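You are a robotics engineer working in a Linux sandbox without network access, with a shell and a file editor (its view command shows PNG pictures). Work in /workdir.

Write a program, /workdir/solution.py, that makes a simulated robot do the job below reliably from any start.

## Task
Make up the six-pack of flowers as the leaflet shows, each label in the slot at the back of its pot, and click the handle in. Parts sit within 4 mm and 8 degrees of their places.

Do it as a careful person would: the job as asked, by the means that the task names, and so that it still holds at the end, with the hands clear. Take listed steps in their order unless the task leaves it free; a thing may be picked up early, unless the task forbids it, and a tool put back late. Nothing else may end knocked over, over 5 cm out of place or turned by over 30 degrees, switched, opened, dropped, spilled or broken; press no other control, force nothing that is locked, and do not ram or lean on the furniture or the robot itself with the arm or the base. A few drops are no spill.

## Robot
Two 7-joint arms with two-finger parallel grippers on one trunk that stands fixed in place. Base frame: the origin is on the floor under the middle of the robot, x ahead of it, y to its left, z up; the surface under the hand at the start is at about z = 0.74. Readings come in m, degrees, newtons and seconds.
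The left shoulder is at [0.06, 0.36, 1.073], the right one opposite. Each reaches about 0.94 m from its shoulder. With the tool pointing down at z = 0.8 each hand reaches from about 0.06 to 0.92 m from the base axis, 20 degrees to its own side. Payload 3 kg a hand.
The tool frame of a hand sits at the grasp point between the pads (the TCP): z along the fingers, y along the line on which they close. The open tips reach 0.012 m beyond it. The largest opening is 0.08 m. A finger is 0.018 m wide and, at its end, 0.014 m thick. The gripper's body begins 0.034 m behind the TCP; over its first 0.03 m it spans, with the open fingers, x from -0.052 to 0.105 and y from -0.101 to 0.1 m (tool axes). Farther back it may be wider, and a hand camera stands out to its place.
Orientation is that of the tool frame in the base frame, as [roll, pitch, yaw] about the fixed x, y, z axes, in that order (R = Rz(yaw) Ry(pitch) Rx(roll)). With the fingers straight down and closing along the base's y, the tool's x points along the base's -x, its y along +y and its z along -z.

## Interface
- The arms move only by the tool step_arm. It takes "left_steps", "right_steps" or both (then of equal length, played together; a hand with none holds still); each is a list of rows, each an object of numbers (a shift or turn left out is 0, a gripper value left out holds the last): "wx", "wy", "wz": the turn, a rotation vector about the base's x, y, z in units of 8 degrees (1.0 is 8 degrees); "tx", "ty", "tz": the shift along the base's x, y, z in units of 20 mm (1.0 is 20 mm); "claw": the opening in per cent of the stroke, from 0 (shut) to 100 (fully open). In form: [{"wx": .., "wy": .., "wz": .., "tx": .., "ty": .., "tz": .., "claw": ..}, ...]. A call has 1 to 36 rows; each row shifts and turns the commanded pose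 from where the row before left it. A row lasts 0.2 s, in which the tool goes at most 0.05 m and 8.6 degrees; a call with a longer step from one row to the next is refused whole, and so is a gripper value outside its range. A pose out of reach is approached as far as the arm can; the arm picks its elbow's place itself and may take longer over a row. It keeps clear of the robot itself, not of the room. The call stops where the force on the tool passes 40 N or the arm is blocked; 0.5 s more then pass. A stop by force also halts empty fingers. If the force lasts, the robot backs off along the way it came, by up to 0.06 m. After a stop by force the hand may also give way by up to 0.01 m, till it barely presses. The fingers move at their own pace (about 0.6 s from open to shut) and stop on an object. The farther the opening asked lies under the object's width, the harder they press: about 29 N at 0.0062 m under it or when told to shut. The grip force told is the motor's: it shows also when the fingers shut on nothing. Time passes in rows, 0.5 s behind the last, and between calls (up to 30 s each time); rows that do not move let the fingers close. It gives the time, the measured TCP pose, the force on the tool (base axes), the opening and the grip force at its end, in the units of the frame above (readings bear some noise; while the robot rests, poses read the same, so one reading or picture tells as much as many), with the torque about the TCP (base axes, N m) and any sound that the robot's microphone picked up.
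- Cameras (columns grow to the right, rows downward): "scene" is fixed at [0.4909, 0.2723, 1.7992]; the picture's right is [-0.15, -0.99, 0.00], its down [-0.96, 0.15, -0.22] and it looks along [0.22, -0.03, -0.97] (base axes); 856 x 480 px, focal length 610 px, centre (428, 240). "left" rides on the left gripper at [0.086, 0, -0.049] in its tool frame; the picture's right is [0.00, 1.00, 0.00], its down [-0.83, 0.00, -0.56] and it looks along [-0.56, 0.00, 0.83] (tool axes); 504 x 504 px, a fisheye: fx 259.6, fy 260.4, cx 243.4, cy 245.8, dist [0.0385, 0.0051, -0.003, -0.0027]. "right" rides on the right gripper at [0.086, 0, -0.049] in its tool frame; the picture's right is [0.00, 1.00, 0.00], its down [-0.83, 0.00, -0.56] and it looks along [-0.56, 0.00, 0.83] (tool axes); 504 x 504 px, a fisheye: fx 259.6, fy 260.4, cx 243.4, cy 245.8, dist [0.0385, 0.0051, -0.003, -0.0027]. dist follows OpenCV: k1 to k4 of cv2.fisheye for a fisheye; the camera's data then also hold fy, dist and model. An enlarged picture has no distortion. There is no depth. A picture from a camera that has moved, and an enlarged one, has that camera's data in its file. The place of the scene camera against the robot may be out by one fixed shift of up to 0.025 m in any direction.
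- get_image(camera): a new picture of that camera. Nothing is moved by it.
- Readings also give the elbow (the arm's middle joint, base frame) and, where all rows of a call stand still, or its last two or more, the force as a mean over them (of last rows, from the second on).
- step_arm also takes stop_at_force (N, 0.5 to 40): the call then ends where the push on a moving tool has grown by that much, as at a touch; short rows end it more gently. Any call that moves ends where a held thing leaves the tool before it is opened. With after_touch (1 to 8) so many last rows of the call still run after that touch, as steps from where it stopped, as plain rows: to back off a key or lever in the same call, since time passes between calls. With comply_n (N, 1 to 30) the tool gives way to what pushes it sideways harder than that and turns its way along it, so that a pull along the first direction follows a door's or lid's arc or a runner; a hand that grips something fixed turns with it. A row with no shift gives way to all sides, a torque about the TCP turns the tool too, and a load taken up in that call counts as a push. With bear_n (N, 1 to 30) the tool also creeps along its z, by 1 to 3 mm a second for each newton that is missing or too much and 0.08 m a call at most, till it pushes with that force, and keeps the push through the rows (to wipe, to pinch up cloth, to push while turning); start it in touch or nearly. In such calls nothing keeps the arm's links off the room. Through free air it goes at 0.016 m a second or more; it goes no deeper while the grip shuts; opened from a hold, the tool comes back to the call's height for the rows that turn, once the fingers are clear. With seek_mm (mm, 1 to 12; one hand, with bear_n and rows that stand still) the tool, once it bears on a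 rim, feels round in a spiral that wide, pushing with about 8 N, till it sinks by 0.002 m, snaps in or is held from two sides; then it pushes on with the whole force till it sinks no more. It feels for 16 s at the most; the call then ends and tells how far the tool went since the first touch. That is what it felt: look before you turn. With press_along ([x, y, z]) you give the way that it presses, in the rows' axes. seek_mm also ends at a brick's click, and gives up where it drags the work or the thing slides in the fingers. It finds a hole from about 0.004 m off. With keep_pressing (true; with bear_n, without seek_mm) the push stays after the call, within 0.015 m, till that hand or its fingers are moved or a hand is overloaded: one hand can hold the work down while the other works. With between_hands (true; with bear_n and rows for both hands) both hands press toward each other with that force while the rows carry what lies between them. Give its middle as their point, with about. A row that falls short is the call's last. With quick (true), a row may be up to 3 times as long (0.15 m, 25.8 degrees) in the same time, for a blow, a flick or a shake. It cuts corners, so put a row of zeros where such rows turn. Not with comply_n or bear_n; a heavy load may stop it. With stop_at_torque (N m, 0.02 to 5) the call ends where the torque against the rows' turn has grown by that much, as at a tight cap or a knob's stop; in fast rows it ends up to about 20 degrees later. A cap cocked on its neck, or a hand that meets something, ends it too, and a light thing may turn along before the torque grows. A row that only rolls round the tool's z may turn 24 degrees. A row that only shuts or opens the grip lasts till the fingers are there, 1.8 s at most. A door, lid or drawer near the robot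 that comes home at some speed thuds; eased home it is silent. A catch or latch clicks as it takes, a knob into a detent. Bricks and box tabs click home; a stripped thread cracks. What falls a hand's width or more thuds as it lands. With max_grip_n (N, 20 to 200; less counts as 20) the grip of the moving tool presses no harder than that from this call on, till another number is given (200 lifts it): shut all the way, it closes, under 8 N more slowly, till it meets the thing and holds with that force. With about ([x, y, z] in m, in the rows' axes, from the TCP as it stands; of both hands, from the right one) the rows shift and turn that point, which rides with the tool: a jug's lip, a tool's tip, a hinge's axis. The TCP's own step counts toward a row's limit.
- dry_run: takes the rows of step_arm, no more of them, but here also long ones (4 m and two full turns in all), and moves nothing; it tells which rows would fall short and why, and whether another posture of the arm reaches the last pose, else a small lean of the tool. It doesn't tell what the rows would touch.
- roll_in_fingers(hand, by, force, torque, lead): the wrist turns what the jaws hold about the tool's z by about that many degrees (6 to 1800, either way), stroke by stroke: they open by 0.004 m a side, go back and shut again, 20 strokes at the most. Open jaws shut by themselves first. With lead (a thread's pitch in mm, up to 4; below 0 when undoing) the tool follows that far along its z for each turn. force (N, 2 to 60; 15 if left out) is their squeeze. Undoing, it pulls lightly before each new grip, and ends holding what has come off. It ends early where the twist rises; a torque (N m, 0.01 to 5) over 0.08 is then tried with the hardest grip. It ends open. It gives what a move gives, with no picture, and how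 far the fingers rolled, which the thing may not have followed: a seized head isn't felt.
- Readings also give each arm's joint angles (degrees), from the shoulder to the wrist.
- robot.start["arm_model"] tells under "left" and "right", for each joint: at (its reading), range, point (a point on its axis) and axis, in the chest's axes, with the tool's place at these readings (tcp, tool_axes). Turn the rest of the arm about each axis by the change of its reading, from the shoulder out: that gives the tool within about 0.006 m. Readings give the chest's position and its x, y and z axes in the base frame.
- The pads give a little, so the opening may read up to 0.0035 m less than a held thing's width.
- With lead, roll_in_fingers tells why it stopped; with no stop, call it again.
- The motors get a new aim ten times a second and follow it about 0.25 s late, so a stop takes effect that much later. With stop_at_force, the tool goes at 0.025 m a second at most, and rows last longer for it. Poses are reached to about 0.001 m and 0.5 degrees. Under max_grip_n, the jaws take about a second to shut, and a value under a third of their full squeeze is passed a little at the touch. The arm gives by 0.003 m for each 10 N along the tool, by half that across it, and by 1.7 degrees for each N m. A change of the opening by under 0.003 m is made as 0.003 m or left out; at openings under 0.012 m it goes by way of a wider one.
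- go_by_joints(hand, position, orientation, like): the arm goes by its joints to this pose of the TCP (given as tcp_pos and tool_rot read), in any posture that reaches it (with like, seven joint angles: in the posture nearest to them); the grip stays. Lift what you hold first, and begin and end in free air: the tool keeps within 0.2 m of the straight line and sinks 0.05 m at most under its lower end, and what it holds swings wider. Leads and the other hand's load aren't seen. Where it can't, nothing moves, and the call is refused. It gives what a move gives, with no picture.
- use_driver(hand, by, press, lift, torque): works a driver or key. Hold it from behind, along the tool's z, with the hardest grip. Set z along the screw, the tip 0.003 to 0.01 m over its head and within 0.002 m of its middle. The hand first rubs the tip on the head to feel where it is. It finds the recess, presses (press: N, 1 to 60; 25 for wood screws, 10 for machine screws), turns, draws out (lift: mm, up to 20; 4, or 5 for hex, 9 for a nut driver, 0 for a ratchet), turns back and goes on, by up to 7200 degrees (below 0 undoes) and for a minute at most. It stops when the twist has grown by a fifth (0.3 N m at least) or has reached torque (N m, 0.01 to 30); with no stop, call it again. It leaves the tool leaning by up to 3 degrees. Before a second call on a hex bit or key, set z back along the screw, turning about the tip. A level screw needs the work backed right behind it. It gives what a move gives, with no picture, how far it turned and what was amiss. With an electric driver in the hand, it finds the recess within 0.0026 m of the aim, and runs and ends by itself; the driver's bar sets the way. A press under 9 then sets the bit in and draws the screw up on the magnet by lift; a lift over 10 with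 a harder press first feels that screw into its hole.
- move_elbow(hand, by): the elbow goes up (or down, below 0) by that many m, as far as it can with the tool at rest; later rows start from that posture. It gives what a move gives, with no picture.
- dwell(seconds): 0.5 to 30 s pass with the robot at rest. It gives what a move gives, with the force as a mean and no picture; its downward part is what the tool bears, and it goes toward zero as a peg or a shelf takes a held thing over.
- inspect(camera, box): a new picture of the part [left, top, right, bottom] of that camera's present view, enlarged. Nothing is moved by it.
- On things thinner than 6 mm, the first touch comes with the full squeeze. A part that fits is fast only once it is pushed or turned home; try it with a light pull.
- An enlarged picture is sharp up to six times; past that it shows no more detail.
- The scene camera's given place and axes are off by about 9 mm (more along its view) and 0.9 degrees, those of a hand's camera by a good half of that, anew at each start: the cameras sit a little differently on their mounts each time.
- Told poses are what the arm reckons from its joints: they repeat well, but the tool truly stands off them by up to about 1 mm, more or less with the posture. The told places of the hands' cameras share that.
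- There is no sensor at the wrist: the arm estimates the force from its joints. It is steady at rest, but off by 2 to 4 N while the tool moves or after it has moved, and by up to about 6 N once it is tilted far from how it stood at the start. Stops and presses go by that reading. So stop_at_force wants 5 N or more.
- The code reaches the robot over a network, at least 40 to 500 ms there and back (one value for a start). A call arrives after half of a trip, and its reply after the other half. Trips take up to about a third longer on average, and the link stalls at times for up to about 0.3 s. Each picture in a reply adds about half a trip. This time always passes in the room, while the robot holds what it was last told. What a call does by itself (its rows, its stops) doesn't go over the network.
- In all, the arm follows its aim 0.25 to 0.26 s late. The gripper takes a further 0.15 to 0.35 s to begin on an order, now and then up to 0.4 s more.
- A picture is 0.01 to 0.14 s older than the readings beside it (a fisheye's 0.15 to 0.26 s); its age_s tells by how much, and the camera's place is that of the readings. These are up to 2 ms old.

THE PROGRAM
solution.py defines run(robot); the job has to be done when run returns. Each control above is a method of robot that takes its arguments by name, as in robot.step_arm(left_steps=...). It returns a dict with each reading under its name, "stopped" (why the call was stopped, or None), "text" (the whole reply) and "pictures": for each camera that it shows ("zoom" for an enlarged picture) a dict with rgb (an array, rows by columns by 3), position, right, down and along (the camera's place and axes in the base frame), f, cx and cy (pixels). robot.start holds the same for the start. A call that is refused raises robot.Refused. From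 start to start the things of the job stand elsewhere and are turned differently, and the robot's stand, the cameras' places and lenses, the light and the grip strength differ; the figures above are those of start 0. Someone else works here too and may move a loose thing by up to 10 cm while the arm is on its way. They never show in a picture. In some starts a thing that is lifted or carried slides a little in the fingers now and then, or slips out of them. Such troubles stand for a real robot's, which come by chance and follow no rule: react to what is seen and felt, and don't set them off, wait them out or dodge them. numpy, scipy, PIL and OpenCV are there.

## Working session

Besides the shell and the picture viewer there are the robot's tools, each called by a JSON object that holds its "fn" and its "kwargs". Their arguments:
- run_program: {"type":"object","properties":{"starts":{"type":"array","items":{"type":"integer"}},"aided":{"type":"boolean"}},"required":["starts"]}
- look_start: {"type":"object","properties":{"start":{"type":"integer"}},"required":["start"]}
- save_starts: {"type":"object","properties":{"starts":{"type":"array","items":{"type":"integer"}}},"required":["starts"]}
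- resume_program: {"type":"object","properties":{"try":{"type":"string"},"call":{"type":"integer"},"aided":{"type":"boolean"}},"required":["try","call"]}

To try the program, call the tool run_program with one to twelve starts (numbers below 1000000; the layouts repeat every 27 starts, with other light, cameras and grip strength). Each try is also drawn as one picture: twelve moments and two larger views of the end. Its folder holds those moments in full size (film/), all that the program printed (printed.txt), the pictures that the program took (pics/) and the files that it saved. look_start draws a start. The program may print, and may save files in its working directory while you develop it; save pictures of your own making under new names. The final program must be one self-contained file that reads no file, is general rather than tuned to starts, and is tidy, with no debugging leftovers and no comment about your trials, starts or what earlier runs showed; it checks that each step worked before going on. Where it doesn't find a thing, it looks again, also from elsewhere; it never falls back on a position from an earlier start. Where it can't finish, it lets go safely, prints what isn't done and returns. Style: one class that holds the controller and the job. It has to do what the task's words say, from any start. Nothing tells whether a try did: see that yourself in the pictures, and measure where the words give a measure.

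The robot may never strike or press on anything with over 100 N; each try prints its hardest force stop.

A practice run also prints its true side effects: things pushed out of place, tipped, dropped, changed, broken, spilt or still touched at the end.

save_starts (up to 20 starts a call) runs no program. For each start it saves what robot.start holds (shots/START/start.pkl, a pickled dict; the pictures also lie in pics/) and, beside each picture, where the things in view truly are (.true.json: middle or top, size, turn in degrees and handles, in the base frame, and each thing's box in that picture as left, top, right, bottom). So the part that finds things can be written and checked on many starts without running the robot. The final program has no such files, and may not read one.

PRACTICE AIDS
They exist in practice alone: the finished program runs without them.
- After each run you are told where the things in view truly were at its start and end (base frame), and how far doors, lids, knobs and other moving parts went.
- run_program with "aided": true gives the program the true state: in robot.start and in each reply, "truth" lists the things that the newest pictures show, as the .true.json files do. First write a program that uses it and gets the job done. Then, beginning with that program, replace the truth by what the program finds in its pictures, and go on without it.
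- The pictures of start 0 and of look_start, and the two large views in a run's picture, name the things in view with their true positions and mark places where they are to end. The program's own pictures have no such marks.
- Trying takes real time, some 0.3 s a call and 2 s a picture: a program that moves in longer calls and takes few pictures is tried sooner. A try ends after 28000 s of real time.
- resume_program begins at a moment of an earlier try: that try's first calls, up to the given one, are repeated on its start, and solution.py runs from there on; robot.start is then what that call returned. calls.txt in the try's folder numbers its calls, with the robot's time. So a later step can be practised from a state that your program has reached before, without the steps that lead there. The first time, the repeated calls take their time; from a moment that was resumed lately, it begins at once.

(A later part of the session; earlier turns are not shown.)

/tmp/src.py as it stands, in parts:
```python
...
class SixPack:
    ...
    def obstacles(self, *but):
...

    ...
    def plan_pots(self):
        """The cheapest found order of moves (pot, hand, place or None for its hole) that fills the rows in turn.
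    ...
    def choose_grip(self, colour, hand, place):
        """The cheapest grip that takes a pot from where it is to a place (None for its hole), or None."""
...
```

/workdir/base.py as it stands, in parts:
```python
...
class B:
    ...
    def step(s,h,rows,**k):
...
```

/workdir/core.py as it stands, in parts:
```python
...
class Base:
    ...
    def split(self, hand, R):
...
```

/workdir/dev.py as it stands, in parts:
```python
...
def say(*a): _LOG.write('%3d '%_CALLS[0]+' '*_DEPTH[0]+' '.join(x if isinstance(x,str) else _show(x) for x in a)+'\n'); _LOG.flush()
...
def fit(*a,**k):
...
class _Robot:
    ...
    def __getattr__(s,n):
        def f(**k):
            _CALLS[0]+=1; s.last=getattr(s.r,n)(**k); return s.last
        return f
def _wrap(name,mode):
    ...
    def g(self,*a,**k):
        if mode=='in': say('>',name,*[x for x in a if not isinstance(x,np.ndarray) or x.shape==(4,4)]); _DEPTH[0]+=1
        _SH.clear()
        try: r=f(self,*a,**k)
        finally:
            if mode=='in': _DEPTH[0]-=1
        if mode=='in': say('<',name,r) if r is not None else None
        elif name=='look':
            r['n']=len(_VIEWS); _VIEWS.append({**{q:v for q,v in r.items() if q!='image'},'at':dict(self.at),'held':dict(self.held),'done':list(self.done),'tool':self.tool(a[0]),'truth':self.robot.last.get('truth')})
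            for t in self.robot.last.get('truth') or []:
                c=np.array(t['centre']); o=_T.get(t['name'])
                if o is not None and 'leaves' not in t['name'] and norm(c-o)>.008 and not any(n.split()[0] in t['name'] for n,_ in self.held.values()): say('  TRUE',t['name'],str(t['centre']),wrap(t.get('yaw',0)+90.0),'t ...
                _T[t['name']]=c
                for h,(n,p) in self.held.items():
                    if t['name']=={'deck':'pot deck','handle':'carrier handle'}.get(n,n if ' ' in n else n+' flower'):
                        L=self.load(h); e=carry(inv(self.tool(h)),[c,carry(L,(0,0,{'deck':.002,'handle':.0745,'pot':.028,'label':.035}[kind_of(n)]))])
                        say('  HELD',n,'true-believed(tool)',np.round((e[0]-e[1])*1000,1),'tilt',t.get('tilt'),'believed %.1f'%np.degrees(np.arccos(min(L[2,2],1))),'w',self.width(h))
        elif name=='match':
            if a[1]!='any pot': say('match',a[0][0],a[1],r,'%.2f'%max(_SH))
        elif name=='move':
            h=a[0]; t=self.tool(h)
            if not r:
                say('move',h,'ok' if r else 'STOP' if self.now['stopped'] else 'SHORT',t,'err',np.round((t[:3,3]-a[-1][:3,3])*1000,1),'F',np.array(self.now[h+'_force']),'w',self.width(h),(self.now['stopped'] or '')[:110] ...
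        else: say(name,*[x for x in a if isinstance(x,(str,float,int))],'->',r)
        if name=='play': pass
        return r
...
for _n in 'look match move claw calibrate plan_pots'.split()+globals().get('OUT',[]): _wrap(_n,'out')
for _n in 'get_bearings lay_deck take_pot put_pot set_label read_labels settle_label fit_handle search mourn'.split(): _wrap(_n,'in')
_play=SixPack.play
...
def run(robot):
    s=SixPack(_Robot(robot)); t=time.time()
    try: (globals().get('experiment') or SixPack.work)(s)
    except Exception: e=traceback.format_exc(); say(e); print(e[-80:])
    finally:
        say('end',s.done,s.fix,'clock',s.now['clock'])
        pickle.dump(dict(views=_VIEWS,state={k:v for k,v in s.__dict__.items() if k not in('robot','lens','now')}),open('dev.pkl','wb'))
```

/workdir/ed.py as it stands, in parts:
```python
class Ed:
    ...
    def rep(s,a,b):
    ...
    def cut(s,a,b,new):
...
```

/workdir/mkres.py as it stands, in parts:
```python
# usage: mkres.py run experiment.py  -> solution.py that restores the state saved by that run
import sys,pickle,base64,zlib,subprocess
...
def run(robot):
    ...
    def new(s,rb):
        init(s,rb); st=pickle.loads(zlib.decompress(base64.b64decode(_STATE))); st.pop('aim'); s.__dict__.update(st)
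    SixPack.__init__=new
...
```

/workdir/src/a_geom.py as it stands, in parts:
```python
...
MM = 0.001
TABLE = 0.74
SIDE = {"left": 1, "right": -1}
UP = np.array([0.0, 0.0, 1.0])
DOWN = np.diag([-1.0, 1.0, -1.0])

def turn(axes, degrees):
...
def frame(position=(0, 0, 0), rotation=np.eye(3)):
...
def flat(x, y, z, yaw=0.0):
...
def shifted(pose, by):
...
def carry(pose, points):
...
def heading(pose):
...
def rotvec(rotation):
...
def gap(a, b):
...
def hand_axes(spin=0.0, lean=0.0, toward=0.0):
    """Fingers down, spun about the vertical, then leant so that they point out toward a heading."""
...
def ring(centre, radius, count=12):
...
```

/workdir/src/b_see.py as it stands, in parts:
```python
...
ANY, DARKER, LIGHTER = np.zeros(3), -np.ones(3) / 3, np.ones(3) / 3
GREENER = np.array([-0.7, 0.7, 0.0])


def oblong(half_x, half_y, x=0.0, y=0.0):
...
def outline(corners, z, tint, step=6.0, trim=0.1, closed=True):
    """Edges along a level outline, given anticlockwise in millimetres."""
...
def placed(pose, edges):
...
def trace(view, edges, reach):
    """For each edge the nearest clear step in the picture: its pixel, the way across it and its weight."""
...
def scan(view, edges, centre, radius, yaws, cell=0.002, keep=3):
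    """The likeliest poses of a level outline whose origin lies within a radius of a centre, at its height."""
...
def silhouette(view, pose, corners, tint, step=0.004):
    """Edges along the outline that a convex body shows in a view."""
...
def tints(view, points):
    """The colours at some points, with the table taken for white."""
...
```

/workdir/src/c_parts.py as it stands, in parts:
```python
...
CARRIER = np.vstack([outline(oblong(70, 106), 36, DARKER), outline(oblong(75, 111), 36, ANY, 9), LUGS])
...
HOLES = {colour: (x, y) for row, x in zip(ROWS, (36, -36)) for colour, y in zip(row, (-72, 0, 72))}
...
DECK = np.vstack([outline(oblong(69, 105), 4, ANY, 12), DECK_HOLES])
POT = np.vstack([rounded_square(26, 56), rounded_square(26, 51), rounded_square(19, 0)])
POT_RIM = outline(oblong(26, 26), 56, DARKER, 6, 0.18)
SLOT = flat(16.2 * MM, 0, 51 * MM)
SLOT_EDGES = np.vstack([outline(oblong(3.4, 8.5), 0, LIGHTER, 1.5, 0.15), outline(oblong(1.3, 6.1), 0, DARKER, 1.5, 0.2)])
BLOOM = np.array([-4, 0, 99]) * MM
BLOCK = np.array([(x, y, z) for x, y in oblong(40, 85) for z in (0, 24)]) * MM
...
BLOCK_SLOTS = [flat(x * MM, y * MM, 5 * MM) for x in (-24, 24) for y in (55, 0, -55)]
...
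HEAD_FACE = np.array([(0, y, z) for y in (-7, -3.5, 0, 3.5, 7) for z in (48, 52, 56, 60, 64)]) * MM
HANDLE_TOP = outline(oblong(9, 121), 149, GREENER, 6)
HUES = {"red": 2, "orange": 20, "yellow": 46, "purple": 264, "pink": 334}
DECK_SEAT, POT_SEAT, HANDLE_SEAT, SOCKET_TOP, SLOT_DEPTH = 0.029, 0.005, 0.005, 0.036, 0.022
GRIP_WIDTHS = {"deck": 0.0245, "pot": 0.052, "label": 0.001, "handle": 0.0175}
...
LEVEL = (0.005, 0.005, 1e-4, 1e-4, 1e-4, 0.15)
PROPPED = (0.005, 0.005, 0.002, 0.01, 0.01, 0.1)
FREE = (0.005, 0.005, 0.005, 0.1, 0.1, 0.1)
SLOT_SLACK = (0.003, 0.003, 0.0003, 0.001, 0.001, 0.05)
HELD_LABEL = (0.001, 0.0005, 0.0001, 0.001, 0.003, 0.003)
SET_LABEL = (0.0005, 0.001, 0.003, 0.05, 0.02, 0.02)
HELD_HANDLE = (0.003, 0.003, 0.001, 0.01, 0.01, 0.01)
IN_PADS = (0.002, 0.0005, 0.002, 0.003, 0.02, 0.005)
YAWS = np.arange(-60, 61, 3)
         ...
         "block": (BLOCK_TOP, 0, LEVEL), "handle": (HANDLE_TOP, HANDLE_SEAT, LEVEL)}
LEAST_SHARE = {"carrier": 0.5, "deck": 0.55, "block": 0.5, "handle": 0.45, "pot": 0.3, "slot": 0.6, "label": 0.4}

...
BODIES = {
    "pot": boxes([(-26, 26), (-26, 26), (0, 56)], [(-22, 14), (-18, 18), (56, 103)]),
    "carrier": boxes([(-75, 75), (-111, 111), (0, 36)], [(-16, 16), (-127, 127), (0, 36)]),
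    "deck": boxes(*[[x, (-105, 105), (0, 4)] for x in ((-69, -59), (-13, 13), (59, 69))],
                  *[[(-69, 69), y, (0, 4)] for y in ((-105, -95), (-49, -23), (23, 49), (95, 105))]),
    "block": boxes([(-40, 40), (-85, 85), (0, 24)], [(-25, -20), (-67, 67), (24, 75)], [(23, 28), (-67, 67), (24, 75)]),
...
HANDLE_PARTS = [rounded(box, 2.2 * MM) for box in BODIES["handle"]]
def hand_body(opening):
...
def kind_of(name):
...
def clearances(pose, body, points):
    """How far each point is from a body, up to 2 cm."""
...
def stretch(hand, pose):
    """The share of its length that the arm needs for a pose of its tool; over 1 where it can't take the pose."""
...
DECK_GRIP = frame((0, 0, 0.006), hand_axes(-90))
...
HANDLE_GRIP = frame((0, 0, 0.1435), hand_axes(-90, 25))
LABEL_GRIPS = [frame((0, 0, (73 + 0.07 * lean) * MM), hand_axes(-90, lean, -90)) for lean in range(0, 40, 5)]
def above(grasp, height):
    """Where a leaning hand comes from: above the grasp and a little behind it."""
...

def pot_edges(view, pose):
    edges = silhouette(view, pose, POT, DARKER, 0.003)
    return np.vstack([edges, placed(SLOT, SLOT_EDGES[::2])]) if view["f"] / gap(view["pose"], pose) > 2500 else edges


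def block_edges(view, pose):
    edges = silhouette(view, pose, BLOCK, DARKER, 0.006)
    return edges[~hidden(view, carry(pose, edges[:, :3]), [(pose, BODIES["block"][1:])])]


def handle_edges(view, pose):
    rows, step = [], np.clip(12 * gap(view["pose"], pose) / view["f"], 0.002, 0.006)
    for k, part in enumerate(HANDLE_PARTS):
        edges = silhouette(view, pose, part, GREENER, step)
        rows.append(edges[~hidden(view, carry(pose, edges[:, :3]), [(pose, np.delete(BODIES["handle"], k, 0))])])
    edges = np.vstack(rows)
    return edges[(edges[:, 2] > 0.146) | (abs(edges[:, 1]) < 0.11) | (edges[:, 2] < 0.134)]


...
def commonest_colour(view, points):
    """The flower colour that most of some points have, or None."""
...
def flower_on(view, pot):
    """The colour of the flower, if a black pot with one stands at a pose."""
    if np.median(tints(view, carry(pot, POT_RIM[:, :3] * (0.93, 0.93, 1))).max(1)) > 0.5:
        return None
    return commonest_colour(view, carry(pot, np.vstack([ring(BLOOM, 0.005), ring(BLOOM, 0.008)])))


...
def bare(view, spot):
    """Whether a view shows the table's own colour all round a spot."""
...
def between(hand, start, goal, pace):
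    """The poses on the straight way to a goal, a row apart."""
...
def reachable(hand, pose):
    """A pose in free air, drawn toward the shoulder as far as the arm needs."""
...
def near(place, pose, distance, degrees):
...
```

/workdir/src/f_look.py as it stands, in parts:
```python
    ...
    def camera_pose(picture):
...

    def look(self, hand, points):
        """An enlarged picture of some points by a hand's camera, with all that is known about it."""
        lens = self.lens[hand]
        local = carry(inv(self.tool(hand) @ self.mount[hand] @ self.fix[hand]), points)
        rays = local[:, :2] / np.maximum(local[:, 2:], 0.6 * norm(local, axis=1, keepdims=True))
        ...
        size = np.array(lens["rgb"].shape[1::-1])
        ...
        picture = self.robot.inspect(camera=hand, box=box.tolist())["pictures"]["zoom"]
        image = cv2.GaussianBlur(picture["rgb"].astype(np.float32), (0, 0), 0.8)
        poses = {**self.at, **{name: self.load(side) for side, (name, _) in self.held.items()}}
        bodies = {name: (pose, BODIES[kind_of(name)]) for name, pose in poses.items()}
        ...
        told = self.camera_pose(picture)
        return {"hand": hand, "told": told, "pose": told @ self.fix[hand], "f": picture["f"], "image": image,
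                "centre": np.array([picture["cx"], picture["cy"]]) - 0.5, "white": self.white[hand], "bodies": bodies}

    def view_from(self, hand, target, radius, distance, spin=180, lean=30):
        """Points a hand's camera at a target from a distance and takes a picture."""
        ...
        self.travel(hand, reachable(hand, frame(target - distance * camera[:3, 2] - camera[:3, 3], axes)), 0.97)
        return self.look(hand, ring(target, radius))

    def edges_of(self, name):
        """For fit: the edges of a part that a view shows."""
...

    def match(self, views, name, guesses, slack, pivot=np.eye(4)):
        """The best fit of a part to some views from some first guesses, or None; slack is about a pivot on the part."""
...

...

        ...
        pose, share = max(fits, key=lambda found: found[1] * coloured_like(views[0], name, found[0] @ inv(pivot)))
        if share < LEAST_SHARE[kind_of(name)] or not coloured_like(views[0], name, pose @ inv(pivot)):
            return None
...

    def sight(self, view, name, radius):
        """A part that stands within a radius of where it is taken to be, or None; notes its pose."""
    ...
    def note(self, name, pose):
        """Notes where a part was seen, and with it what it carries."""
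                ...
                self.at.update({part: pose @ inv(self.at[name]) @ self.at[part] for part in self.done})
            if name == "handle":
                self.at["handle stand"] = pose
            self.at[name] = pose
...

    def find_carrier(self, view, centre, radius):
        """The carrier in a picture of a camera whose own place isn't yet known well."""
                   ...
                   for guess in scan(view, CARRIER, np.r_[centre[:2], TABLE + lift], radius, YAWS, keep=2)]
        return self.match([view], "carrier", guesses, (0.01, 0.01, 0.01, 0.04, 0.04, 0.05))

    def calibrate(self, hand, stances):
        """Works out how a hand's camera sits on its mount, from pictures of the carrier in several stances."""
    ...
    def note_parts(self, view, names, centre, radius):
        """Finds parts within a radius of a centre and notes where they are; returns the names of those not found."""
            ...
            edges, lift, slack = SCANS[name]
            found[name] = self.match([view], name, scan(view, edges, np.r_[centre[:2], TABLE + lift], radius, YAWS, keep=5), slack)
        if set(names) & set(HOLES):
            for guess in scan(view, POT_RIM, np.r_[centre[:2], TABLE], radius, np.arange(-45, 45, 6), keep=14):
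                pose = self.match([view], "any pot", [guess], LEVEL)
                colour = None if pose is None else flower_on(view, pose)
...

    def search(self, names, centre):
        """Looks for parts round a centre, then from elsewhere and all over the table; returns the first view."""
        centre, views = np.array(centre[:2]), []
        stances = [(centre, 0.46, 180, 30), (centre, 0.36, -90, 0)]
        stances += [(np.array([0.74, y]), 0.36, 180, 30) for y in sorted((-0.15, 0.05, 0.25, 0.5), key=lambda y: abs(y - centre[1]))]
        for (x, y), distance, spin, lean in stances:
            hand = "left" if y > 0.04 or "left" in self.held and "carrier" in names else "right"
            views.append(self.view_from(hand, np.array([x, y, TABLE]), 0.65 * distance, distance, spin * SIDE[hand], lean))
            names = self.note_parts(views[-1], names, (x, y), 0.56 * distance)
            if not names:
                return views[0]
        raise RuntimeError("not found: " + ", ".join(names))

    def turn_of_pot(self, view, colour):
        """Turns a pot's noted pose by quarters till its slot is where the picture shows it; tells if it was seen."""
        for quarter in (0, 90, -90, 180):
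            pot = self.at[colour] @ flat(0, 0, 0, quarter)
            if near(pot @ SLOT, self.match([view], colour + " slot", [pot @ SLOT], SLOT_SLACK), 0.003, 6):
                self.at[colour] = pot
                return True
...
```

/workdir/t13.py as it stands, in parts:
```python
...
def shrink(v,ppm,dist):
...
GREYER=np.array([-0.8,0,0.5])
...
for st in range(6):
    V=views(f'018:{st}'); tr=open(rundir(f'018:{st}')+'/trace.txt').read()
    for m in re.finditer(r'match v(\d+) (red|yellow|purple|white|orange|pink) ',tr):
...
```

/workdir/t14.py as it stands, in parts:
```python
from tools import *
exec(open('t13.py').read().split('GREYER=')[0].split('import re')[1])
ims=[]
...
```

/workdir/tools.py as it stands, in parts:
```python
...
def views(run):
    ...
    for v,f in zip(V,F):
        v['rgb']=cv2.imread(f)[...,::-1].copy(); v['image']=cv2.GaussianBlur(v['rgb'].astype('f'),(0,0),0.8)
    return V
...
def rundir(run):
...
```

View /workdir/v/a.png

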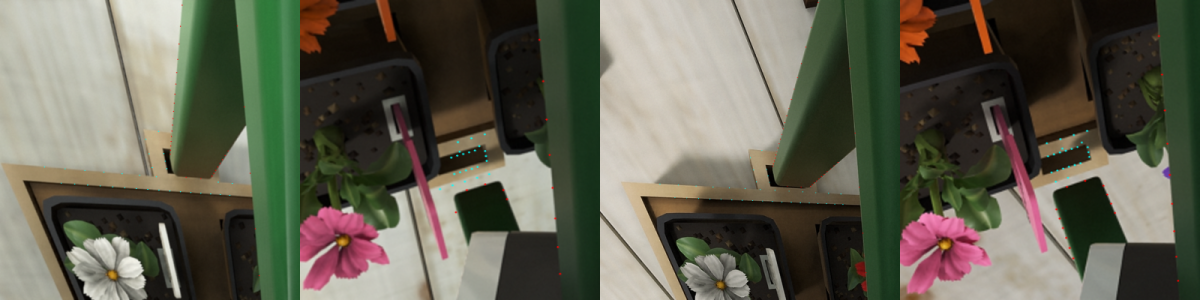

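```bash
cd /workdir && rm -rf src_old2 && cp -r src src_old2 && cat > src/d_arm.py <<'E'


class SixPack:
    """The controller of both arms and the job. A step that can't be finished raises RuntimeError."""

    def __init__(self, robot):
        self.robot = robot
        self.now = dict(robot.start)
        self.lens = {hand: robot.start["pictures"][hand] for hand in SIDE}
        self.mount = {hand: inv(self.tool(hand)) @ self.camera_pose(self.lens[hand]) for hand in SIDE}
        self.fix = {hand: np.eye(4) for hand in SIDE}  # a camera's true place against its told one
        self.white = {}                                # the table's colour in each camera
        self.at = {}                                   # where things are
        self.held = {}                                 # what a hand holds, and its pose in the tool's axes
        self.taken_from = {}                           # where a hand took what it holds
        self.ground = []                               # spots of the table where a pot may be set aside
        self.slots = {}                                # each label's place in the block
        self.done = []
        self.working = None

    # Moving

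    def tool(self, hand):
        return frame(self.now[hand + "_tcp_pos"], turn("xyz", self.now[hand + "_tool_rot"]))

    def width(self, hand):
        return self.now[hand + "_grip_width"]

    def play(self, hand, rows, **options):
        self.now.update(self.robot.step_arm(**{hand + "_steps": rows}, **options))
        return not self.now["stopped"]

    def move(self, hand, *goals, pace=0.035, opening=None, **options):
        """Goes through poses on straight lines; tells whether the last was reached."""
        path = [self.tool(hand)]
        for goal in goals:
            path += between(hand, path[-1], goal, pace)
        steps = [np.r_[(b[:3, 3] - a[:3, 3]) / 0.02, rotvec(b[:3, :3] @ a[:3, :3].T) / 8] for a, b in zip(path, path[1:])]
        rows = [dict(zip(("tx", "ty", "tz", "wx", "wy", "wz"), step.tolist())) for step in steps] + [{}]
        if opening is not None:
            rows[0]["claw"] = opening / 0.0008
        played = all(self.play(hand, rows[k:k + 36], **options) for k in range(0, len(rows), 36))
        return played and near(goals[-1], self.tool(hand), 0.006, 3)

    def rise(self, hand, height, **options):
        return self.move(hand, shifted(self.tool(hand), height * UP), **options)

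    def travel(self, hand, goal, height=0.92, **options):
        """Clears the other hand away, then crosses over to a pose."""
        if hand != self.working:
            self.park(OTHER[hand])
        self.working = hand
        return self.cross(hand, goal, height, **options)

    def cross(self, hand, goal, least_height, **options):
        """Rises till the hand and its load clear the things, crosses over and comes down to a pose."""
        bodies = [(np.eye(4), hand_body(0.08))]
        if hand in self.held:
            bodies.append((self.held[hand][1], BODIES[kind_of(self.held[hand][0])]))
        points = self.obstacles()
        for height in np.arange(least_height, 1.07, 0.02):
            way = [reachable(hand, shifted(pose, max(height - pose[2, 3], 0) * UP)) for pose in (self.tool(hand), goal)]
            if all((clearances(pose @ offset, body, points) > 0.012).all()
                   for pose in between(hand, *way, 0.015) for offset, body in bodies):
                break
        arrived = self.move(hand, *way, goal, **options)
        # Left to itself the elbow wanders off to the side, till the shoulder is at its end.
        if abs(self.now[hand + "_joint angles"][2]) > 35:
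            self.now.update(self.robot.move_elbow(hand=hand, by=0.2))
        return arrived or (not self.now["stopped"] and self.move(hand, goal, stop_at_force=10))

    def park(self, hand):
        axes = self.tool(hand)[:3, :3] if hand in self.held else hand_axes(-140 * SIDE[hand], 10)
        home = frame((0.61, 0.04 + 0.56 * SIDE[hand], 1.06 if hand in self.held else 1.0), axes)
        if gap(home, self.tool(hand)) > 0.02:
            self.cross(hand, home, 0.97)

    def claw(self, hand, opening, **options):
        self.play(hand, [{"claw": opening / 0.0008}], **options)
        return self.width(hand)

    def holds(self, hand, name):
        return abs(self.width(hand) - GRIP_WIDTHS[kind_of(name)]) < 0.004

    def grasp(self, hand, name, pose, force):
        """Comes down on a part and shuts the fingers; backs off again if the part isn't between them."""
        start, opening = self.tool(hand), self.width(hand)
        if self.move(hand, pose, stop_at_force=7):
            self.claw(hand, 0, max_grip_n=force)
            if self.holds(hand, name):
                # The pads centre the part and square it to themselves.
                off = inv(self.tool(hand)) @ pose
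                squared = frame(off[:3, 3] * (1, 0, 1), turn("y", rotvec(off[:3, :3])[1]))
                self.taken_from[hand] = self.at.pop(name)
                self.held[hand] = name, squared @ inv(pose) @ self.taken_from[hand]
                return True
            self.claw(hand, opening)
        self.move(hand, start, pace=0.015)
        return False

    def load(self, hand):
        """Where the thing in a hand is."""
        return self.tool(hand) @ self.held[hand][1]

    def tool_for(self, hand, place):
        """The tool's pose that puts the thing in a hand at a place."""
        return place @ inv(self.held[hand][1])

    def release(self, hand, opening):
        self.claw(hand, opening)
        self.at[self.held[hand][0]] = self.load(hand)
        del self.held[hand]
E
python3 - <<'E'
from ed import Ed
Ed('src/a_geom.py').rep('''SIDE = {"left": 1, "right": -1}
''','''SIDE = {"left": 1, "right": -1}
OTHER = {"left": "right", "right": "left"}
''')
Ed('src/b_see.py').rep('''GREENER = np.array([-0.7, 0.7, 0.0])
''','''GREENER, GREYER = np.array([-0.7, 0.7, 0.0]), np.array([-0.8, 0.0, 0.5])
''')
c=Ed('src/c_parts.py')
c.cut('def pot_edges','def block_edges','''def pot_edges(view, pose):
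    if view["f"] / gap(view["pose"], pose) < 1500:
        return silhouette(view, pose, POT, DARKER, 0.003)
    return np.vstack([silhouette(view, pose, POT, GREYER, 0.003), POT_MOUTH])


''')
c.rep('''BLOOM = np''','''POT_MOUTH = np.vstack([outline(oblong(24, 24), 56, DARKER, 4, 0.15), placed(SLOT, SLOT_EDGES[::2])])
BLOOM = np''')
c.rep('''    edges = np.vstack(rows)
    return edges[(edges[:, 2] > 0.146) | (abs(edges[:, 1]) < 0.11) | (edges[:, 2] < 0.134)]''','''    edges = np.vstack(rows)
    edges = edges[(edges[:, 2] > 0.146) | (abs(edges[:, 1]) < 0.11) | (edges[:, 2] < 0.134)]
    return edges[norm(carry(inv(view["pose"]) @ pose, edges[:, :3]), axis=1) > 0.08]''')
c.rep('HELD_HANDLE = (0.003, 0.003, 0.001, 0.01, 0.01, 0.01)','HELD_HANDLE = (0.003, 0.001, 0.002, 0.02, 0.02, 0.01)')
c.rep('''PROPPED = (''','''STEADY = (0.002, 0.002, 1e-4, 1e-4, 1e-4, 0.004)
PROPPED = (''')
c.rep('''LEAST_SHARE = {"carrier": 0.5, "deck": 0.55, "block": 0.5, "handle": 0.45, "pot": 0.3, "slot": 0.6, "label": 0.4}''',
'''# The share of its edges that a part must show where it is expected; searching, it must show more.
LEAST_SHARE = {"carrier": 0.35, "deck": 0.4, "block": 0.45, "handle": 0.4, "pot": 0.35, "slot": 0.6, "label": 0.4}
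SURE_SHARE = {"carrier": 0.65, "deck": 0.55, "block": 0.5, "handle": 0.45, "pot": 0.3}''')
c.rep('''    if np.median(tints(view, carry(pot, POT_RIM[:, :3] * (0.93, 0.93, 1))).max(1)) > 0.5:
        return None''','''    red, green, blue = np.median(tints(view, carry(pot, POT_RIM[:, :3] * (0.93, 0.93, 1))), axis=0)
    if max(red, green, blue) > 0.5 or red > 1.4 * blue:
        return None''')
l=Ed('src/f_look.py')
l.rep('''    def look(self, hand, points):
        """An enlarged picture of some points by a hand's camera, with all that is known about it."""''','''    def look(self, hand, points, detail=2.5):
        """An enlarged picture of some points by a hand's camera, of at most so many pixels a millimetre."""''')
l.rep('''        image = cv2.GaussianBlur(picture["rgb"].astype(np.float32), (0, 0), 0.8)
''','''        scale = min(1.0, detail / MM * norm(local.mean(0)) / picture["f"])
        image = cv2.resize(picture["rgb"].astype(np.float32), None, fx=scale, fy=scale, interpolation=cv2.INTER_AREA)
        image = cv2.GaussianBlur(image, (0, 0), 0.8)
''')
l.rep('''"f": picture["f"], "image": image,
                "centre": np.array([picture["cx"], picture["cy"]]) - 0.5, ''','''"f": scale * picture["f"], "image": image,
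                "centre": scale * np.array([picture["cx"], picture["cy"]]) - 0.5, ''')
l.rep('def view_from(self, hand, target, radius, distance, spin=180, lean=30):','def view_from(self, hand, target, radius, distance, spin=180, lean=30, detail=2.5):')
l.rep('return self.look(hand, ring(target, radius))','return self.look(hand, ring(target, radius), detail)')
l.rep('def match(self, views, name, guesses, slack, pivot=np.eye(4)):','def match(self, views, name, guesses, slack, pivot=np.eye(4), least=LEAST_SHARE):')
l.rep('if share < LEAST_SHARE[kind_of(name)]','if share < least[kind_of(name)]')
l.rep('(0.01, 0.01, 0.01, 0.04, 0.04, 0.05))','(0.01, 0.01, 0.01, 0.04, 0.04, 0.05), least=SURE_SHARE)')
l.rep('''            found[name] = self.match([view], name, scan(view, edges, np.r_[centre[:2], TABLE + lift], radius, YAWS, keep=5), slack)''',
'''            guesses = scan(view, edges, np.r_[centre[:2], TABLE + lift], radius, YAWS, keep=5)
            found[name] = self.match([view], name, guesses, slack, least=SURE_SHARE)''')
l.rep('[guess], LEVEL)','[guess], LEVEL, least=SURE_SHARE)')
l.rep('''            if name == "handle":
''','''            if name in HOLES and "deck" in self.done and gap(pose, self.seat(name)) < 0.012:
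                pose = flat(*pose[:2, 3], TABLE + POT_SEAT, heading(pose))
            if name == "handle":
''')
l.cut('    def search(','    def turn_of_pot','''    def search(self, names, centre):
        """Looks for parts round a centre, where they last were, then all over the table; returns the first view."""
        stances = [(None, 180, 30), (None, 160, 25), (None, -90, 0), (None, 180, 30)]
        stances += [(y, 180, 30) for y in sorted((-0.3, -0.1, 0.1, 0.3, 0.5), key=lambda y: abs(y - centre[1]))]
        views = []
        for y, spin, lean in stances:
            if y is not None:
                centre = 0.74, y
            elif views and names[0] in self.at:
                centre = self.at[names[0]][:2, 3]
            hand = "left" if centre[1] > 0.04 else "right"
            hand, distance = OTHER[hand] if hand in self.held else hand, 0.36 if views else 0.46
            views.append(self.view_from(hand, np.r_[centre[:2], TABLE], 0.65 * distance, distance, spin * SIDE[hand], lean))
            names = self.note_parts(views[-1], names, centre, 0.56 * distance)
            if not names:
                return views[0]
        raise RuntimeError("not found: " + ", ".join(names))

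''')
l.rep('''        for quarter in (0, 90, -90, 180):''','''        for quarter in (0, 90, -90, 180):''')
E
cat > src/g_job.py <<'E'

    # The job

    def persist(self, name, step, tries=6):
        """Repeats a step till a part is in its place."""
        for _ in range(tries):
            if step():
                return self.done.append(name)
        raise RuntimeError(f"the {name} could not be put in its place")

    def get_bearings(self):
        """Finds the carrier, calibrates both cameras on it, and finds the parts and the free ground."""
        for y, spin in ((0.3, 180), (0.2, 170), (0.4, -170), (0.1, 180)):
            centre = np.array([0.74, y, TABLE])
            self.at.pop("carrier", None)
            seen = self.find_carrier(self.view_from("left", centre, 0.3, 0.46, spin), centre, 0.2)
            if self.note("carrier", seen) is not None and self.calibrate("left", ((spin, 30), (-90, 0), (0, 0))):
                break
        else:
            raise RuntimeError("the carrier was not found")
        views = [self.search(["deck", "handle"], self.at["carrier"][:2, 3] + (0, 0.25))]
        centre = np.r_[self.at["carrier"][:2, 3] - (0, 0.28), TABLE]
        self.view_from("right", centre, 0.3, 0.46)
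        if not self.calibrate("right", ((180, 30), (90, 0), (30, 0))):
            self.search(["carrier"], self.at["carrier"][:2, 3])
            if not self.calibrate("right", ((170, 25), (100, 0), (40, 0))):
                raise RuntimeError("the right camera could not be calibrated")
        views.append(self.search(["block", *HOLES], centre))
        hull = cv2.convexHull(self.obstacles("handle", "handle stand")[:, :2].astype(np.float32))
        back = np.mean(sorted(self.at[colour][0, 3] for colour in HOLES)[3:])
        self.ground = [(x, y) for x in np.arange(back, 0.45, -0.03) for y in centre[1] + np.arange(-0.2, 0.53, 0.04)
                       if cv2.pointPolygonTest(hull, (x, y), True) > 0.02 or any(bare(view, (x, y, TABLE)) for view in views)]

    def mourn(self, hand):
        """Looks for what has slipped out of a hand."""
        name = self.held[hand][0]
        self.release(hand, 0.07)
        self.at[name] = flat(*self.at[name][:2, 3], TABLE, heading(self.at[name]))
        self.search([name], self.at[name][:2, 3])
        return False

    def check_load(self, hand, views, slack=IN_PADS, rolls=(0,)):
        """Measures how the thing in a hand lies there, also if it has slid or swung; tells whether it was seen."""
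        (name, grip), tool = self.held[hand], self.tool(hand)
        small = [frame(rotation=turn("xy", (roll, swing))) for roll in rolls for swing in rolls]
        large = [frame((x * MM, 0, z * MM), turn("y", swing)) for swing in range(-15, 16, 3) for x in (0, -4, 4) for z in (0, 5)]
        for slides, least in ((small, SURE_SHARE), (small + large, LEAST_SHARE)):
            seen = self.match(views, name, [tool @ slide @ grip for slide in slides], slack, inv(grip), least)
            if seen is not None:
                self.held[hand] = name, inv(tool) @ seen
                for view in views:
                    view["bodies"][name] = seen, BODIES[kind_of(name)]
                return True
        return False

    def check_carrier(self, hand):
        """Makes sure where the carrier is; tells whether it is still about where it was."""
        known = self.at["carrier"]
        view = self.look(hand, carry(known, CARRIER[:, :3] * 1.1))
        if self.note("carrier", self.match([view], "carrier", [known], LEVEL, least=SURE_SHARE)) is None:
            self.search(["carrier"], known[:2, 3])
            return False
        return near(known, self.at["carrier"], 0.004, 2)

    def line_up(self, measure, hover, ends, play, skew):
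        """Brings the left hand's load over its place, till a picture shows its ends within some play of that.

        Returns the place as last measured, or None where it or the load isn't seen. A small skew is left alone.
        """
        for attempt in range(8):
            place = measure()
            if place is None:
                return None
            goal, load = shifted(place, hover * UP), self.load("left")
            if attempt and (abs(carry(inv(goal) @ load, ends) - ends) < play).all():
                break
            over = self.tool_for("left", frame(goal[:3, 3], load[:3, :3]) if near(goal, load, 1, skew) else goal)
            self.move("left", shifted(over, 0.006 * UP), over, pace=0.006)
        return place

    # The deck

    def take_deck(self):
        self.travel("left", reachable("left", shifted(self.at["deck"] @ DECK_GRIP, 0.1 * UP)), opening=0.045)
        deck = self.sight(self.look("left", carry(self.at["deck"], DECK[:, :3] * 1.1)), "deck", 0.015)
        if deck is not None:
            self.move("left", shifted(deck @ DECK_GRIP, 0.03 * UP))
            if self.grasp("left", "deck", deck @ DECK_GRIP, 200):
                self.at.setdefault("empty deck", deck)
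                return True
        self.search(["deck"], self.at["deck"][:2, 3])
        return False

    def aim_deck(self, slack=STEADY):
        """Measures the held deck and the carrier in one picture; returns the deck's seat, or None."""
        view = self.look("left", carry(self.load("left"), np.c_[oblong(0.07, 0.065, 0, 0.07), np.zeros(4)]), 4)
        if not self.holds("left", "deck") or not self.check_load("left", [view]):
            return None
        carrier = self.note("carrier", self.match([view], "carrier", [self.at["carrier"]], slack))
        return None if carrier is None else carrier @ flat(0, 0, DECK_SEAT)

    def lay_deck(self):
        if "left" not in self.held and not self.take_deck():
            return False
        self.travel("left", self.tool_for("left", self.at["carrier"] @ flat(0, 0, DECK_SEAT + 0.07)), 0.86)
        seat = self.aim_deck(LEVEL)
        if seat is not None:
            self.move("left", self.tool_for("left", shifted(seat, 0.016 * UP)), stop_at_force=8)
            seat = self.line_up(self.aim_deck, 0.01, DECK_CORNERS, (0.0006, 0.0006, 0.002), 0.15)
        if not self.holds("left", "deck"):
            return self.mourn("left")
        if seat is None:
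            self.search(["carrier"], self.at["carrier"][:2, 3])
            return False
        self.rise("left", seat[2, 3] + 0.0005 - self.load("left")[2, 3], pace=0.004, stop_at_force=7)
        seat = self.aim_deck()
        if seat is None or carry(inv(seat) @ self.load("left"), DECK_CORNERS)[:, 2].max() > 0.004:
            return False
        self.release("left", 0.04)
        self.rise("left", 0.12)
        view = self.look("left", carry(seat, DECK[:, :3] * 1.25))
        return near(seat, self.note("deck", self.match([view], "deck", [seat], FREE)), 0.004, 2)

    # The pots

    def look_at_pot(self, hand, colour):
        return self.look(hand, ring(self.at[colour][:3, 3] + 0.056 * UP, 0.05))

    def take_pot(self, colour, hand, place):
        grip = self.choose_grip(colour, hand, place)
        if grip is None:
            return False
        self.travel(hand, reachable(hand, above(self.at[colour] @ grip, 0.07)), opening=0.07)
        view = self.look_at_pot(hand, colour)
        if self.sight(view, colour, 0.012) is None or flower_on(view, self.at[colour]) != colour:
            return False
        self.turn_of_pot(view, colour)
        checked = self.choose_grip(colour, hand, place)
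        if checked is None:
            return False
        grasp, points = self.at[colour] @ checked, self.obstacles(colour)
        opening = max((0.068, 0.062, 0.057), key=lambda width: min(clearances(grasp, hand_body(width), points).min(), 0.003))
        if not near(grasp, self.tool(hand), 0.1, 12):
            self.travel(hand, reachable(hand, above(grasp, 0.07)))
        if not self.move(hand, above(grasp, 0.035), opening=opening, stop_at_force=6):
            return False
        known = self.at[colour]
        if not near(known, self.sight(self.look_at_pot(hand, colour), colour, 0.004), 0.003, 4):
            return False
        return self.grasp(hand, colour, grasp, 20)

    def put_pot(self, colour, hand, place):
        """Sets the pot in a hand down at a place, or in its hole for None; tells whether it was then seen there."""
        for _ in range(4):
            goal = self.seat(colour) if place is None else place
            self.travel(hand, reachable(hand, self.tool_for(hand, shifted(goal, 0.06 * UP))))
            if not self.holds(hand, colour):
                return self.mourn(hand)
            self.check_load(hand, [self.look(hand, carry(self.load(hand), ring((0, 0, 0.056), 0.04)))])
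            if place is None and not self.check_carrier(hand):
                continue
            goal = self.seat(colour) if place is None else place
            self.move(hand, self.tool_for(hand, shifted(goal, 0.035 * UP)))
            self.move(hand, self.tool_for(hand, shifted(goal, -0.008 * UP)), stop_at_force=6)
            if self.load(hand)[2, 3] < goal[2, 3] + 0.005:
                break
        else:
            raise RuntimeError(f"the {colour} pot does not go down")
        self.release(hand, 0.058)
        self.move(hand, reachable(hand, above(self.tool(hand), 0.07)), pace=0.02)
        self.at[colour] = goal
        if not near(goal, self.sight(self.look_at_pot(hand, colour), colour, 0.012), 0.004 if place is None else 0.01, 8):
            return False
        if place is None:
            self.at[colour] = goal
            self.done.append(colour)
        return True

    def set_pots(self):
        plan, mishaps = None, 0
        while loose := [colour for colour in HOLES if colour not in self.done]:
            plan = plan or self.plan_pots()
            if plan:
                colour, hand, place = plan.pop(0)
                if self.take_pot(colour, hand, place) and self.put_pot(colour, hand, place):
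                    continue
            mishaps, plan = mishaps + (4 if plan is None else 1), None
            if mishaps > 12:
                raise RuntimeError("no way was found to set the remaining pots")
            self.search(loose, np.mean([self.at[colour][:2, 3] for colour in loose], axis=0))

    # The labels

    def read_labels(self):
        """Finds the block and notes which label stands in which of its slots."""
        for spin in (0, 180, -30, -150):
            view = self.view_from("left", self.at["block"][:3, 3] + 0.04 * UP, 0.12, 0.25, spin, 0)
            block = self.sight(view, "block", 0.015)
            if block is None:
                self.search(["block"], self.at["block"][:2, 3])
                continue
            self.slots.update({commonest_colour(view, carry(block @ slot, HEAD_FACE)): slot for slot in BLOCK_SLOTS})
            if set(HOLES) <= set(self.slots):
                return
        raise RuntimeError("not all labels were found in the block")

    def take_label(self, colour):
        ends = self.at["block"] @ self.slots[colour], self.at[colour] @ SLOT
        grip = min(LABEL_GRIPS, key=lambda grip: max(0.99, *(stretch("left", shifted(end @ grip, 0.02 * UP)) for end in ends)))
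        self.travel("left", shifted(ends[0] @ grip, 0.03 * UP), opening=0.018)
        block = self.sight(self.look("left", carry(self.at["block"], BLOCK * 1.1)), "block", 0.01)
        if block is not None:
            label = self.at[colour + " label"] = block @ self.slots[colour]
            self.move("left", shifted(label @ grip, 0.018 * UP))
            if self.grasp("left", colour + " label", label @ grip, 200):
                self.rise("left", 0.03, pace=0.01)
                return True
        self.search(["block"], self.at["block"][:2, 3])
        return False

    def aim_label(self, colour):
        """Measures the held label and its slot in one picture; returns the slot's pose, or None."""
        name, slot = colour + " label", self.at[colour] @ SLOT
        view = self.look("left", ring(slot[:3, 3] + 0.012 * UP, 0.034), 8)
        label = self.match([view], name, [self.load("left") @ flat(x * MM, 0, 0) for x in (-1, 0, 1)], HELD_LABEL)
        if label is None:
            return None
        self.held["left"], view["bodies"][name] = (name, inv(self.tool("left")) @ label), (label, BODIES["label"])
        guesses = [slot @ flat(x * MM, y * MM, 0) for x in (-2, 0, 2) for y in (-2, 0, 2)]
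        seen = self.match([view], colour + " slot", guesses, SLOT_SLACK)
        if seen is None:
            return None
        slot = flat(*seen[:2, 3], slot[2, 3], heading(seen))
        self.at[colour] = slot @ inv(SLOT)
        return slot

    def set_label(self, colour):
        if "left" not in self.held and not self.take_label(colour):
            return False
        self.travel("left", self.tool_for("left", shifted(self.at[colour] @ SLOT, 0.012 * UP)))
        for _ in range(4):
            slot = self.line_up(lambda: self.aim_label(colour), 0.003, np.zeros((1, 3)), (0.0006, 0.002, 0.002), 2.5)
            if slot is None:
                self.travel("left", shifted(self.tool("left"), 0.08 * UP))
                self.check_carrier("left")
                return False
            depth = self.load("left")[2, 3] - slot[2, 3] + 0.0075
            if self.rise("left", -depth, pace=0.004, stop_at_force=6) and self.load("left")[2, 3] < slot[2, 3] - 0.005:
                self.release("left", 0.008)
                self.rise("left", 0.03, pace=0.01)
                return self.settle_label(colour)
            self.rise("left", 0.01, pace=0.005)
        return False

    def settle_label(self, colour):
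        """Sees whether a label has slid to the bottom of its slot, and taps it down if not."""
        name, seat = colour + " label", shifted(self.at[colour] @ SLOT, -SLOT_DEPTH * UP)
        for spin in (180, 0, -150, -30):
            view = self.view_from("left", seat[:3, 3] + 0.045 * UP, 0.05, 0.2, spin, 0, 5)
            guesses = [seat @ frame((0, 0, z * MM), turn("x", lean)) for z in (0, 4, 8, 12, 16) for lean in (-3, 0, 3)]
            label = self.match([view], name, guesses, SET_LABEL)
            if label is None or commonest_colour(view, carry(label, HEAD_FACE)) != colour:
                continue
            self.at[name] = label
            if near(seat, label, 0.004, 8):
                return True
            tap = seat @ frame((0.007, 0, 0.083), hand_axes(-90))
            self.travel("left", shifted(tap, 0.025 * UP), opening=0)
            self.move("left", tap, pace=0.004, stop_at_force=6)
        raise RuntimeError(f"the {name} was not seen in its slot")

    # The handle

    def take_handle(self):
        self.travel("left", reachable("left", shifted(self.at["handle"] @ HANDLE_GRIP, 0.08 * UP)), 0.97, opening=0.045)
        handle = self.sight(self.look("left", carry(self.at["handle"], np.vstack(HANDLE_PARTS) * 1.1)), "handle", 0.015)
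        if handle is not None:
            self.move("left", shifted(handle @ HANDLE_GRIP, 0.03 * UP))
            if self.grasp("left", "handle", handle @ HANDLE_GRIP, 200):
                self.rise("left", 0.035, pace=0.01)
                return True
        self.search(["handle"], self.at["handle"][:2, 3])
        return False

    def aim_handle(self):
        """Measures the held handle and the carrier in pictures of both sockets; returns the sockets' top, or None."""
        views = [self.look("left", ring(carry(self.at["carrier"], (0, y, 0.045)), 0.05), 2) for y in (0.11, -0.105)]
        if not self.holds("left", "handle") or not self.check_load("left", views, HELD_HANDLE, (0, -1.2, 1.2)):
            return None
        carrier = self.note("carrier", self.match(views, "carrier", [self.at["carrier"]], LEVEL))
        return None if carrier is None else carrier @ flat(0, 0, SOCKET_TOP)

    def fit_handle(self):
        if "left" not in self.held and not self.take_handle():
            return False
        self.travel("left", self.tool_for("left", self.at["carrier"] @ flat(0, 0, SOCKET_TOP + 0.015)), 1.0)
        top = self.line_up(self.aim_handle, 0.005, HANDLE_ENDS, (0.0012, 0.0012, 0.002), 0.3)
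        if not self.holds("left", "handle"):
            return self.mourn("left")
        if top is None:
            self.search(["carrier"], self.at["carrier"][:2, 3])
            return False
        self.rise("left", TABLE - self.load("left")[2, 3], pace=0.004, stop_at_force=7)
        if self.load("left")[2, 3] > TABLE + HANDLE_SEAT + 0.008:
            return False
        for force in (15, 22, 30):
            self.play("left", [{}] * 5, bear_n=force, press_along=[0, 0, -1])
            if any(sound in self.now["text"].partition("heard:")[2] for sound in ("snap", "click")):
                self.release("left", 0.04)
                self.rise("left", 0.06, pace=0.02)
                return True
        return False

    def work(self):
        self.get_bearings()
        self.persist("deck", self.lay_deck)
        self.set_pots()
        self.read_labels()
        for colour in HOLES:
            self.persist(colour + " label", lambda: self.set_label(colour))
        self.persist("handle", self.fit_handle)
        self.park("left")

    def give_up(self, trouble):
        """Says what isn't done, puts back what the hands hold and takes them clear."""
        parts = ["deck", *HOLES, *(colour + " label" for colour in HOLES), "handle"]
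        print(f"Stopped: {trouble}. Not done:", ", ".join(name + " pot" * (name in HOLES) for name in parts if name not in self.done))
        for hand in list(self.held):
            back = self.tool_for(hand, self.taken_from[hand])
            self.travel(hand, reachable(hand, shifted(back, 0.04 * UP)))
            self.move(hand, back, pace=0.005, stop_at_force=6)
            self.release(hand, self.width(hand) + 0.01)
        for hand in SIDE:
            self.park(hand)


def run(robot):
    job = SixPack(robot)
    try:
        job.work()
    except (RuntimeError, robot.Refused) as trouble:
        job.give_up(trouble)
E
python3 - <<'E'
from ed import Ed
c=Ed('src/c_parts.py')
c.rep('''POT = np.vstack([rounded''','''DECK_CORNERS = np.c_[oblong(0.069, 0.105), np.zeros(4)]
POT = np.vstack([rounded''')
c.rep('''HUES = {''','''HANDLE_ENDS = np.array([(0, 117, 0), (0, -117, 0)]) * MM
HUES = {''')
d=Ed('dev.py')
d.rep("'tool':self.tool(a[0]),","'tool':self.tool(a[0]),'shape':r['image'].shape,'joints':self.now[a[0]+'_joint angles'],")
d.rep("for _n in 'get_bearings lay_deck","for _n in 'get_bearings line_up give_up lay_deck")
d.rep("            _CALLS[0]+=1; s.last=getattr(s.r,n)(**k); return s.last","""            _CALLS[0]+=1; old=getattr(s,'last',{}); s.last=getattr(s.r,n)(**k)
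            if n=='move_elbow': h=k['hand']; say('elbow',h,str(s.last[h+'_joint angles']))
            return s.last""")
d.rep("*[x for x in a if not isinstance(x,np.ndarray) or x.shape==(4,4)]","*[x for x in a[:3] if not callable(x) and(not isinstance(x,np.ndarray) or x.shape==(4,4))]")
d.rep("    except Exception: e=traceback.format_exc(); say(e); print(e[-80:])","""    except Exception as t:
        e=traceback.format_exc(); say('Error',repr(t)) if isinstance(t,RuntimeError) else say(e); print(e[-80:])
        if GIVE_UP: s.give_up(t)""")
d.rep("_T={};","GIVE_UP=False; _T={};")
Ed('mkres.py').rep("st.pop('aim'); ","st.pop('aim',0); ")
Ed('tools.py').rep("""v['rgb']=cv2.imread(f)[...,::-1].copy(); v['image']""","""v['rgb']=cv2.imread(f)[...,::-1].copy(); k=v['shape'][0]/len(v['rgb']) if 'shape' in v else 1
        if k<1: v['raw']=v['rgb']; v['rgb']=cv2.resize(v['rgb'],v['shape'][1::-1],interpolation=cv2.INTER_AREA)
        v['image']""")
E
cat > t15.py <<'E'
from tools import *
import re
exec(open('t13.py').read().split('GREYER=')[0].split('import re')[1])
R=[];Q=[]
for st in range(6):
    V=views(f'018:{st}'); tr=open(rundir(f'018:{st}')+'/trace.txt').read()
    for m in re.finditer(r'match v(\d+) (red|yellow|purple|white|orange|pink) \[(\S+) (\S+) (\S+)\|(\S+) (\S+) (\S+)\]',tr):
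        v=V[int(m[1])]; c=m[2]; q=list(map(float,m.groups()[2:])); P=frame(np.array(q[:3])/1000,turn('xyz',q[3:]))
        if v['held']: continue
        w=shrink(v,2.5,norm(v['pose'][:3,3]-P[:3,3]-.056*UP)); s=job(v)
        t=np.median(tints(w,carry(P,POT_RIM[:,:3]*(.93,.93,1))),axis=0); R.append([t.max(),t[0]/t[2]])
        sh=[]
        for qq in (0,90,-90,180):
            p=P@flat(0,0,0,qq)@SLOT; f,x=fit([w],s.edges_of(c+' slot'),p,SLOT_SLACK); sh.append(x*near(p,f,.003,6))
        Q.append([sh[0],max(sh[1:])])
print(np.percentile(R,[0,50,95,100],axis=0)); print(np.percentile(Q,[0,5,50,95,100],axis=0))
E
python3 t15.py; python3 t14.py
```

```text
[[0.074 0.792]
 [0.213 1.013]
 [0.31  1.515]
 [0.321 1.696]]
[[0.789 0.072]
 [0.865 0.105]
 [1.    0.222]
 [1.    0.328]
 [1.    0.348]]
018:3 109 3.2 [504, 360] [1.4 0.1 -0.0 | -0.1 -0.4 0.5] 0.10 [0.1 -1.1 0.0 | -0.0 0.0 0.1] 0.62 [0.4 -3.8 48.1 | -0.5 0.1 0.8] True
018:3 109 2.5 [504, 282] [0.8 0.1 -0.1 | -0.0 -0.2 0.3] 0.07 [-0.0 -1.1 0.0 | -0.0 0.0 0.0] 0.59 [-0.0 -3.8 48.1 | -0.4 0.4 0.7] True
018:3 109 2 [428, 225] [2.2 -0.1 0.0 | -0.3 -0.8 -0.2] 0.58 [0.0 -1.1 0.0 | 0.0 0.0 0.0] 0.64 [1.3 -3.9 48.2 | -0.7 -0.3 0.3] True
018:3 112 3.2 [504, 360] [2.3 -0.0 0.0 | -0.3 -0.9 -0.1] 0.47 [-0.4 0.9 0.0 | -0.0 -0.0 -0.2] 0.55 [2.1 -4.9 48.4 | -0.7 -0.4 0.5] True
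018:3 112 2.5 [504, 281] [2.3 -0.1 0.1 | -0.4 -0.9 -0.1] 0.49 [-0.5 0.9 0.0 | -0.0 -0.0 -0.2] 0.55 [2.2 -4.9 48.5 | -0.7 -0.4 0.5] True
018:3 112 2 [431, 225] [2.1 -0.1 0.0 | -0.3 -0.9 -0.2] 0.54 [-0.5 0.9 0.0 | -0.0 -0.0 -0.2] 0.56 [2.0 -5.0 48.4 | -0.6 -0.4 0.4] True
018:3 120 3.2 [504, 359] [0.0 -0.1 0.1 | -0.0 0.0 -0.0] 0.51 [-1.4 -0.0 0.0 | -0.0 0.0 0.1] 0.58 [1.8 -0.2 41.3 | -0.1 -0.2 0.2] True
018:3 120 2.5 [504, 281] [-0.1 -0.0 0.2 | -0.1 0.1 -0.1] 0.54 [-1.4 -0.1 0.0 | -0.0 0.0 0.1] 0.57 [1.7 -0.2 41.4 | -0.2 -0.1 0.1] True
018:3 120 2 [423, 225] [0.0 -0.0 0.0 | 0.0 0.0 -0.0] 0.63 [-1.4 -0.0 0.0 | -0.0 0.0 0.1] 0.64 [1.8 -0.2 41.2 | -0.0 -0.2 0.2] True
017:19 77 3.2 [504, 368] [-1.2 0.4 0.0 | 0.1 0.8 0.0] 0.68 [-1.0 0.6 0.0 | -0.0 0.0 0.0] 0.88 [1.0 -2.0 50.5 | -0.0 0.9 -0.1] True
017:19 77 2.5 [504, 288] [-1.2 0.4 0.2 | 0.1 0.8 0.1] 0.67 [-1.0 0.6 0.0 | -0.0 0.0 0.0] 0.90 [1.0 -2.1 50.6 | -0.0 0.9 -0.1] True
017:19 77 2 [504, 230] [-1.2 0.3 0.1 | 0.1 0.8 0.1] 0.69 [-1.0 0.6 0.0 | -0.0 0.0 0.0] 0.93 [0.9 -2.1 50.6 | -0.0 0.9 -0.0] True
```

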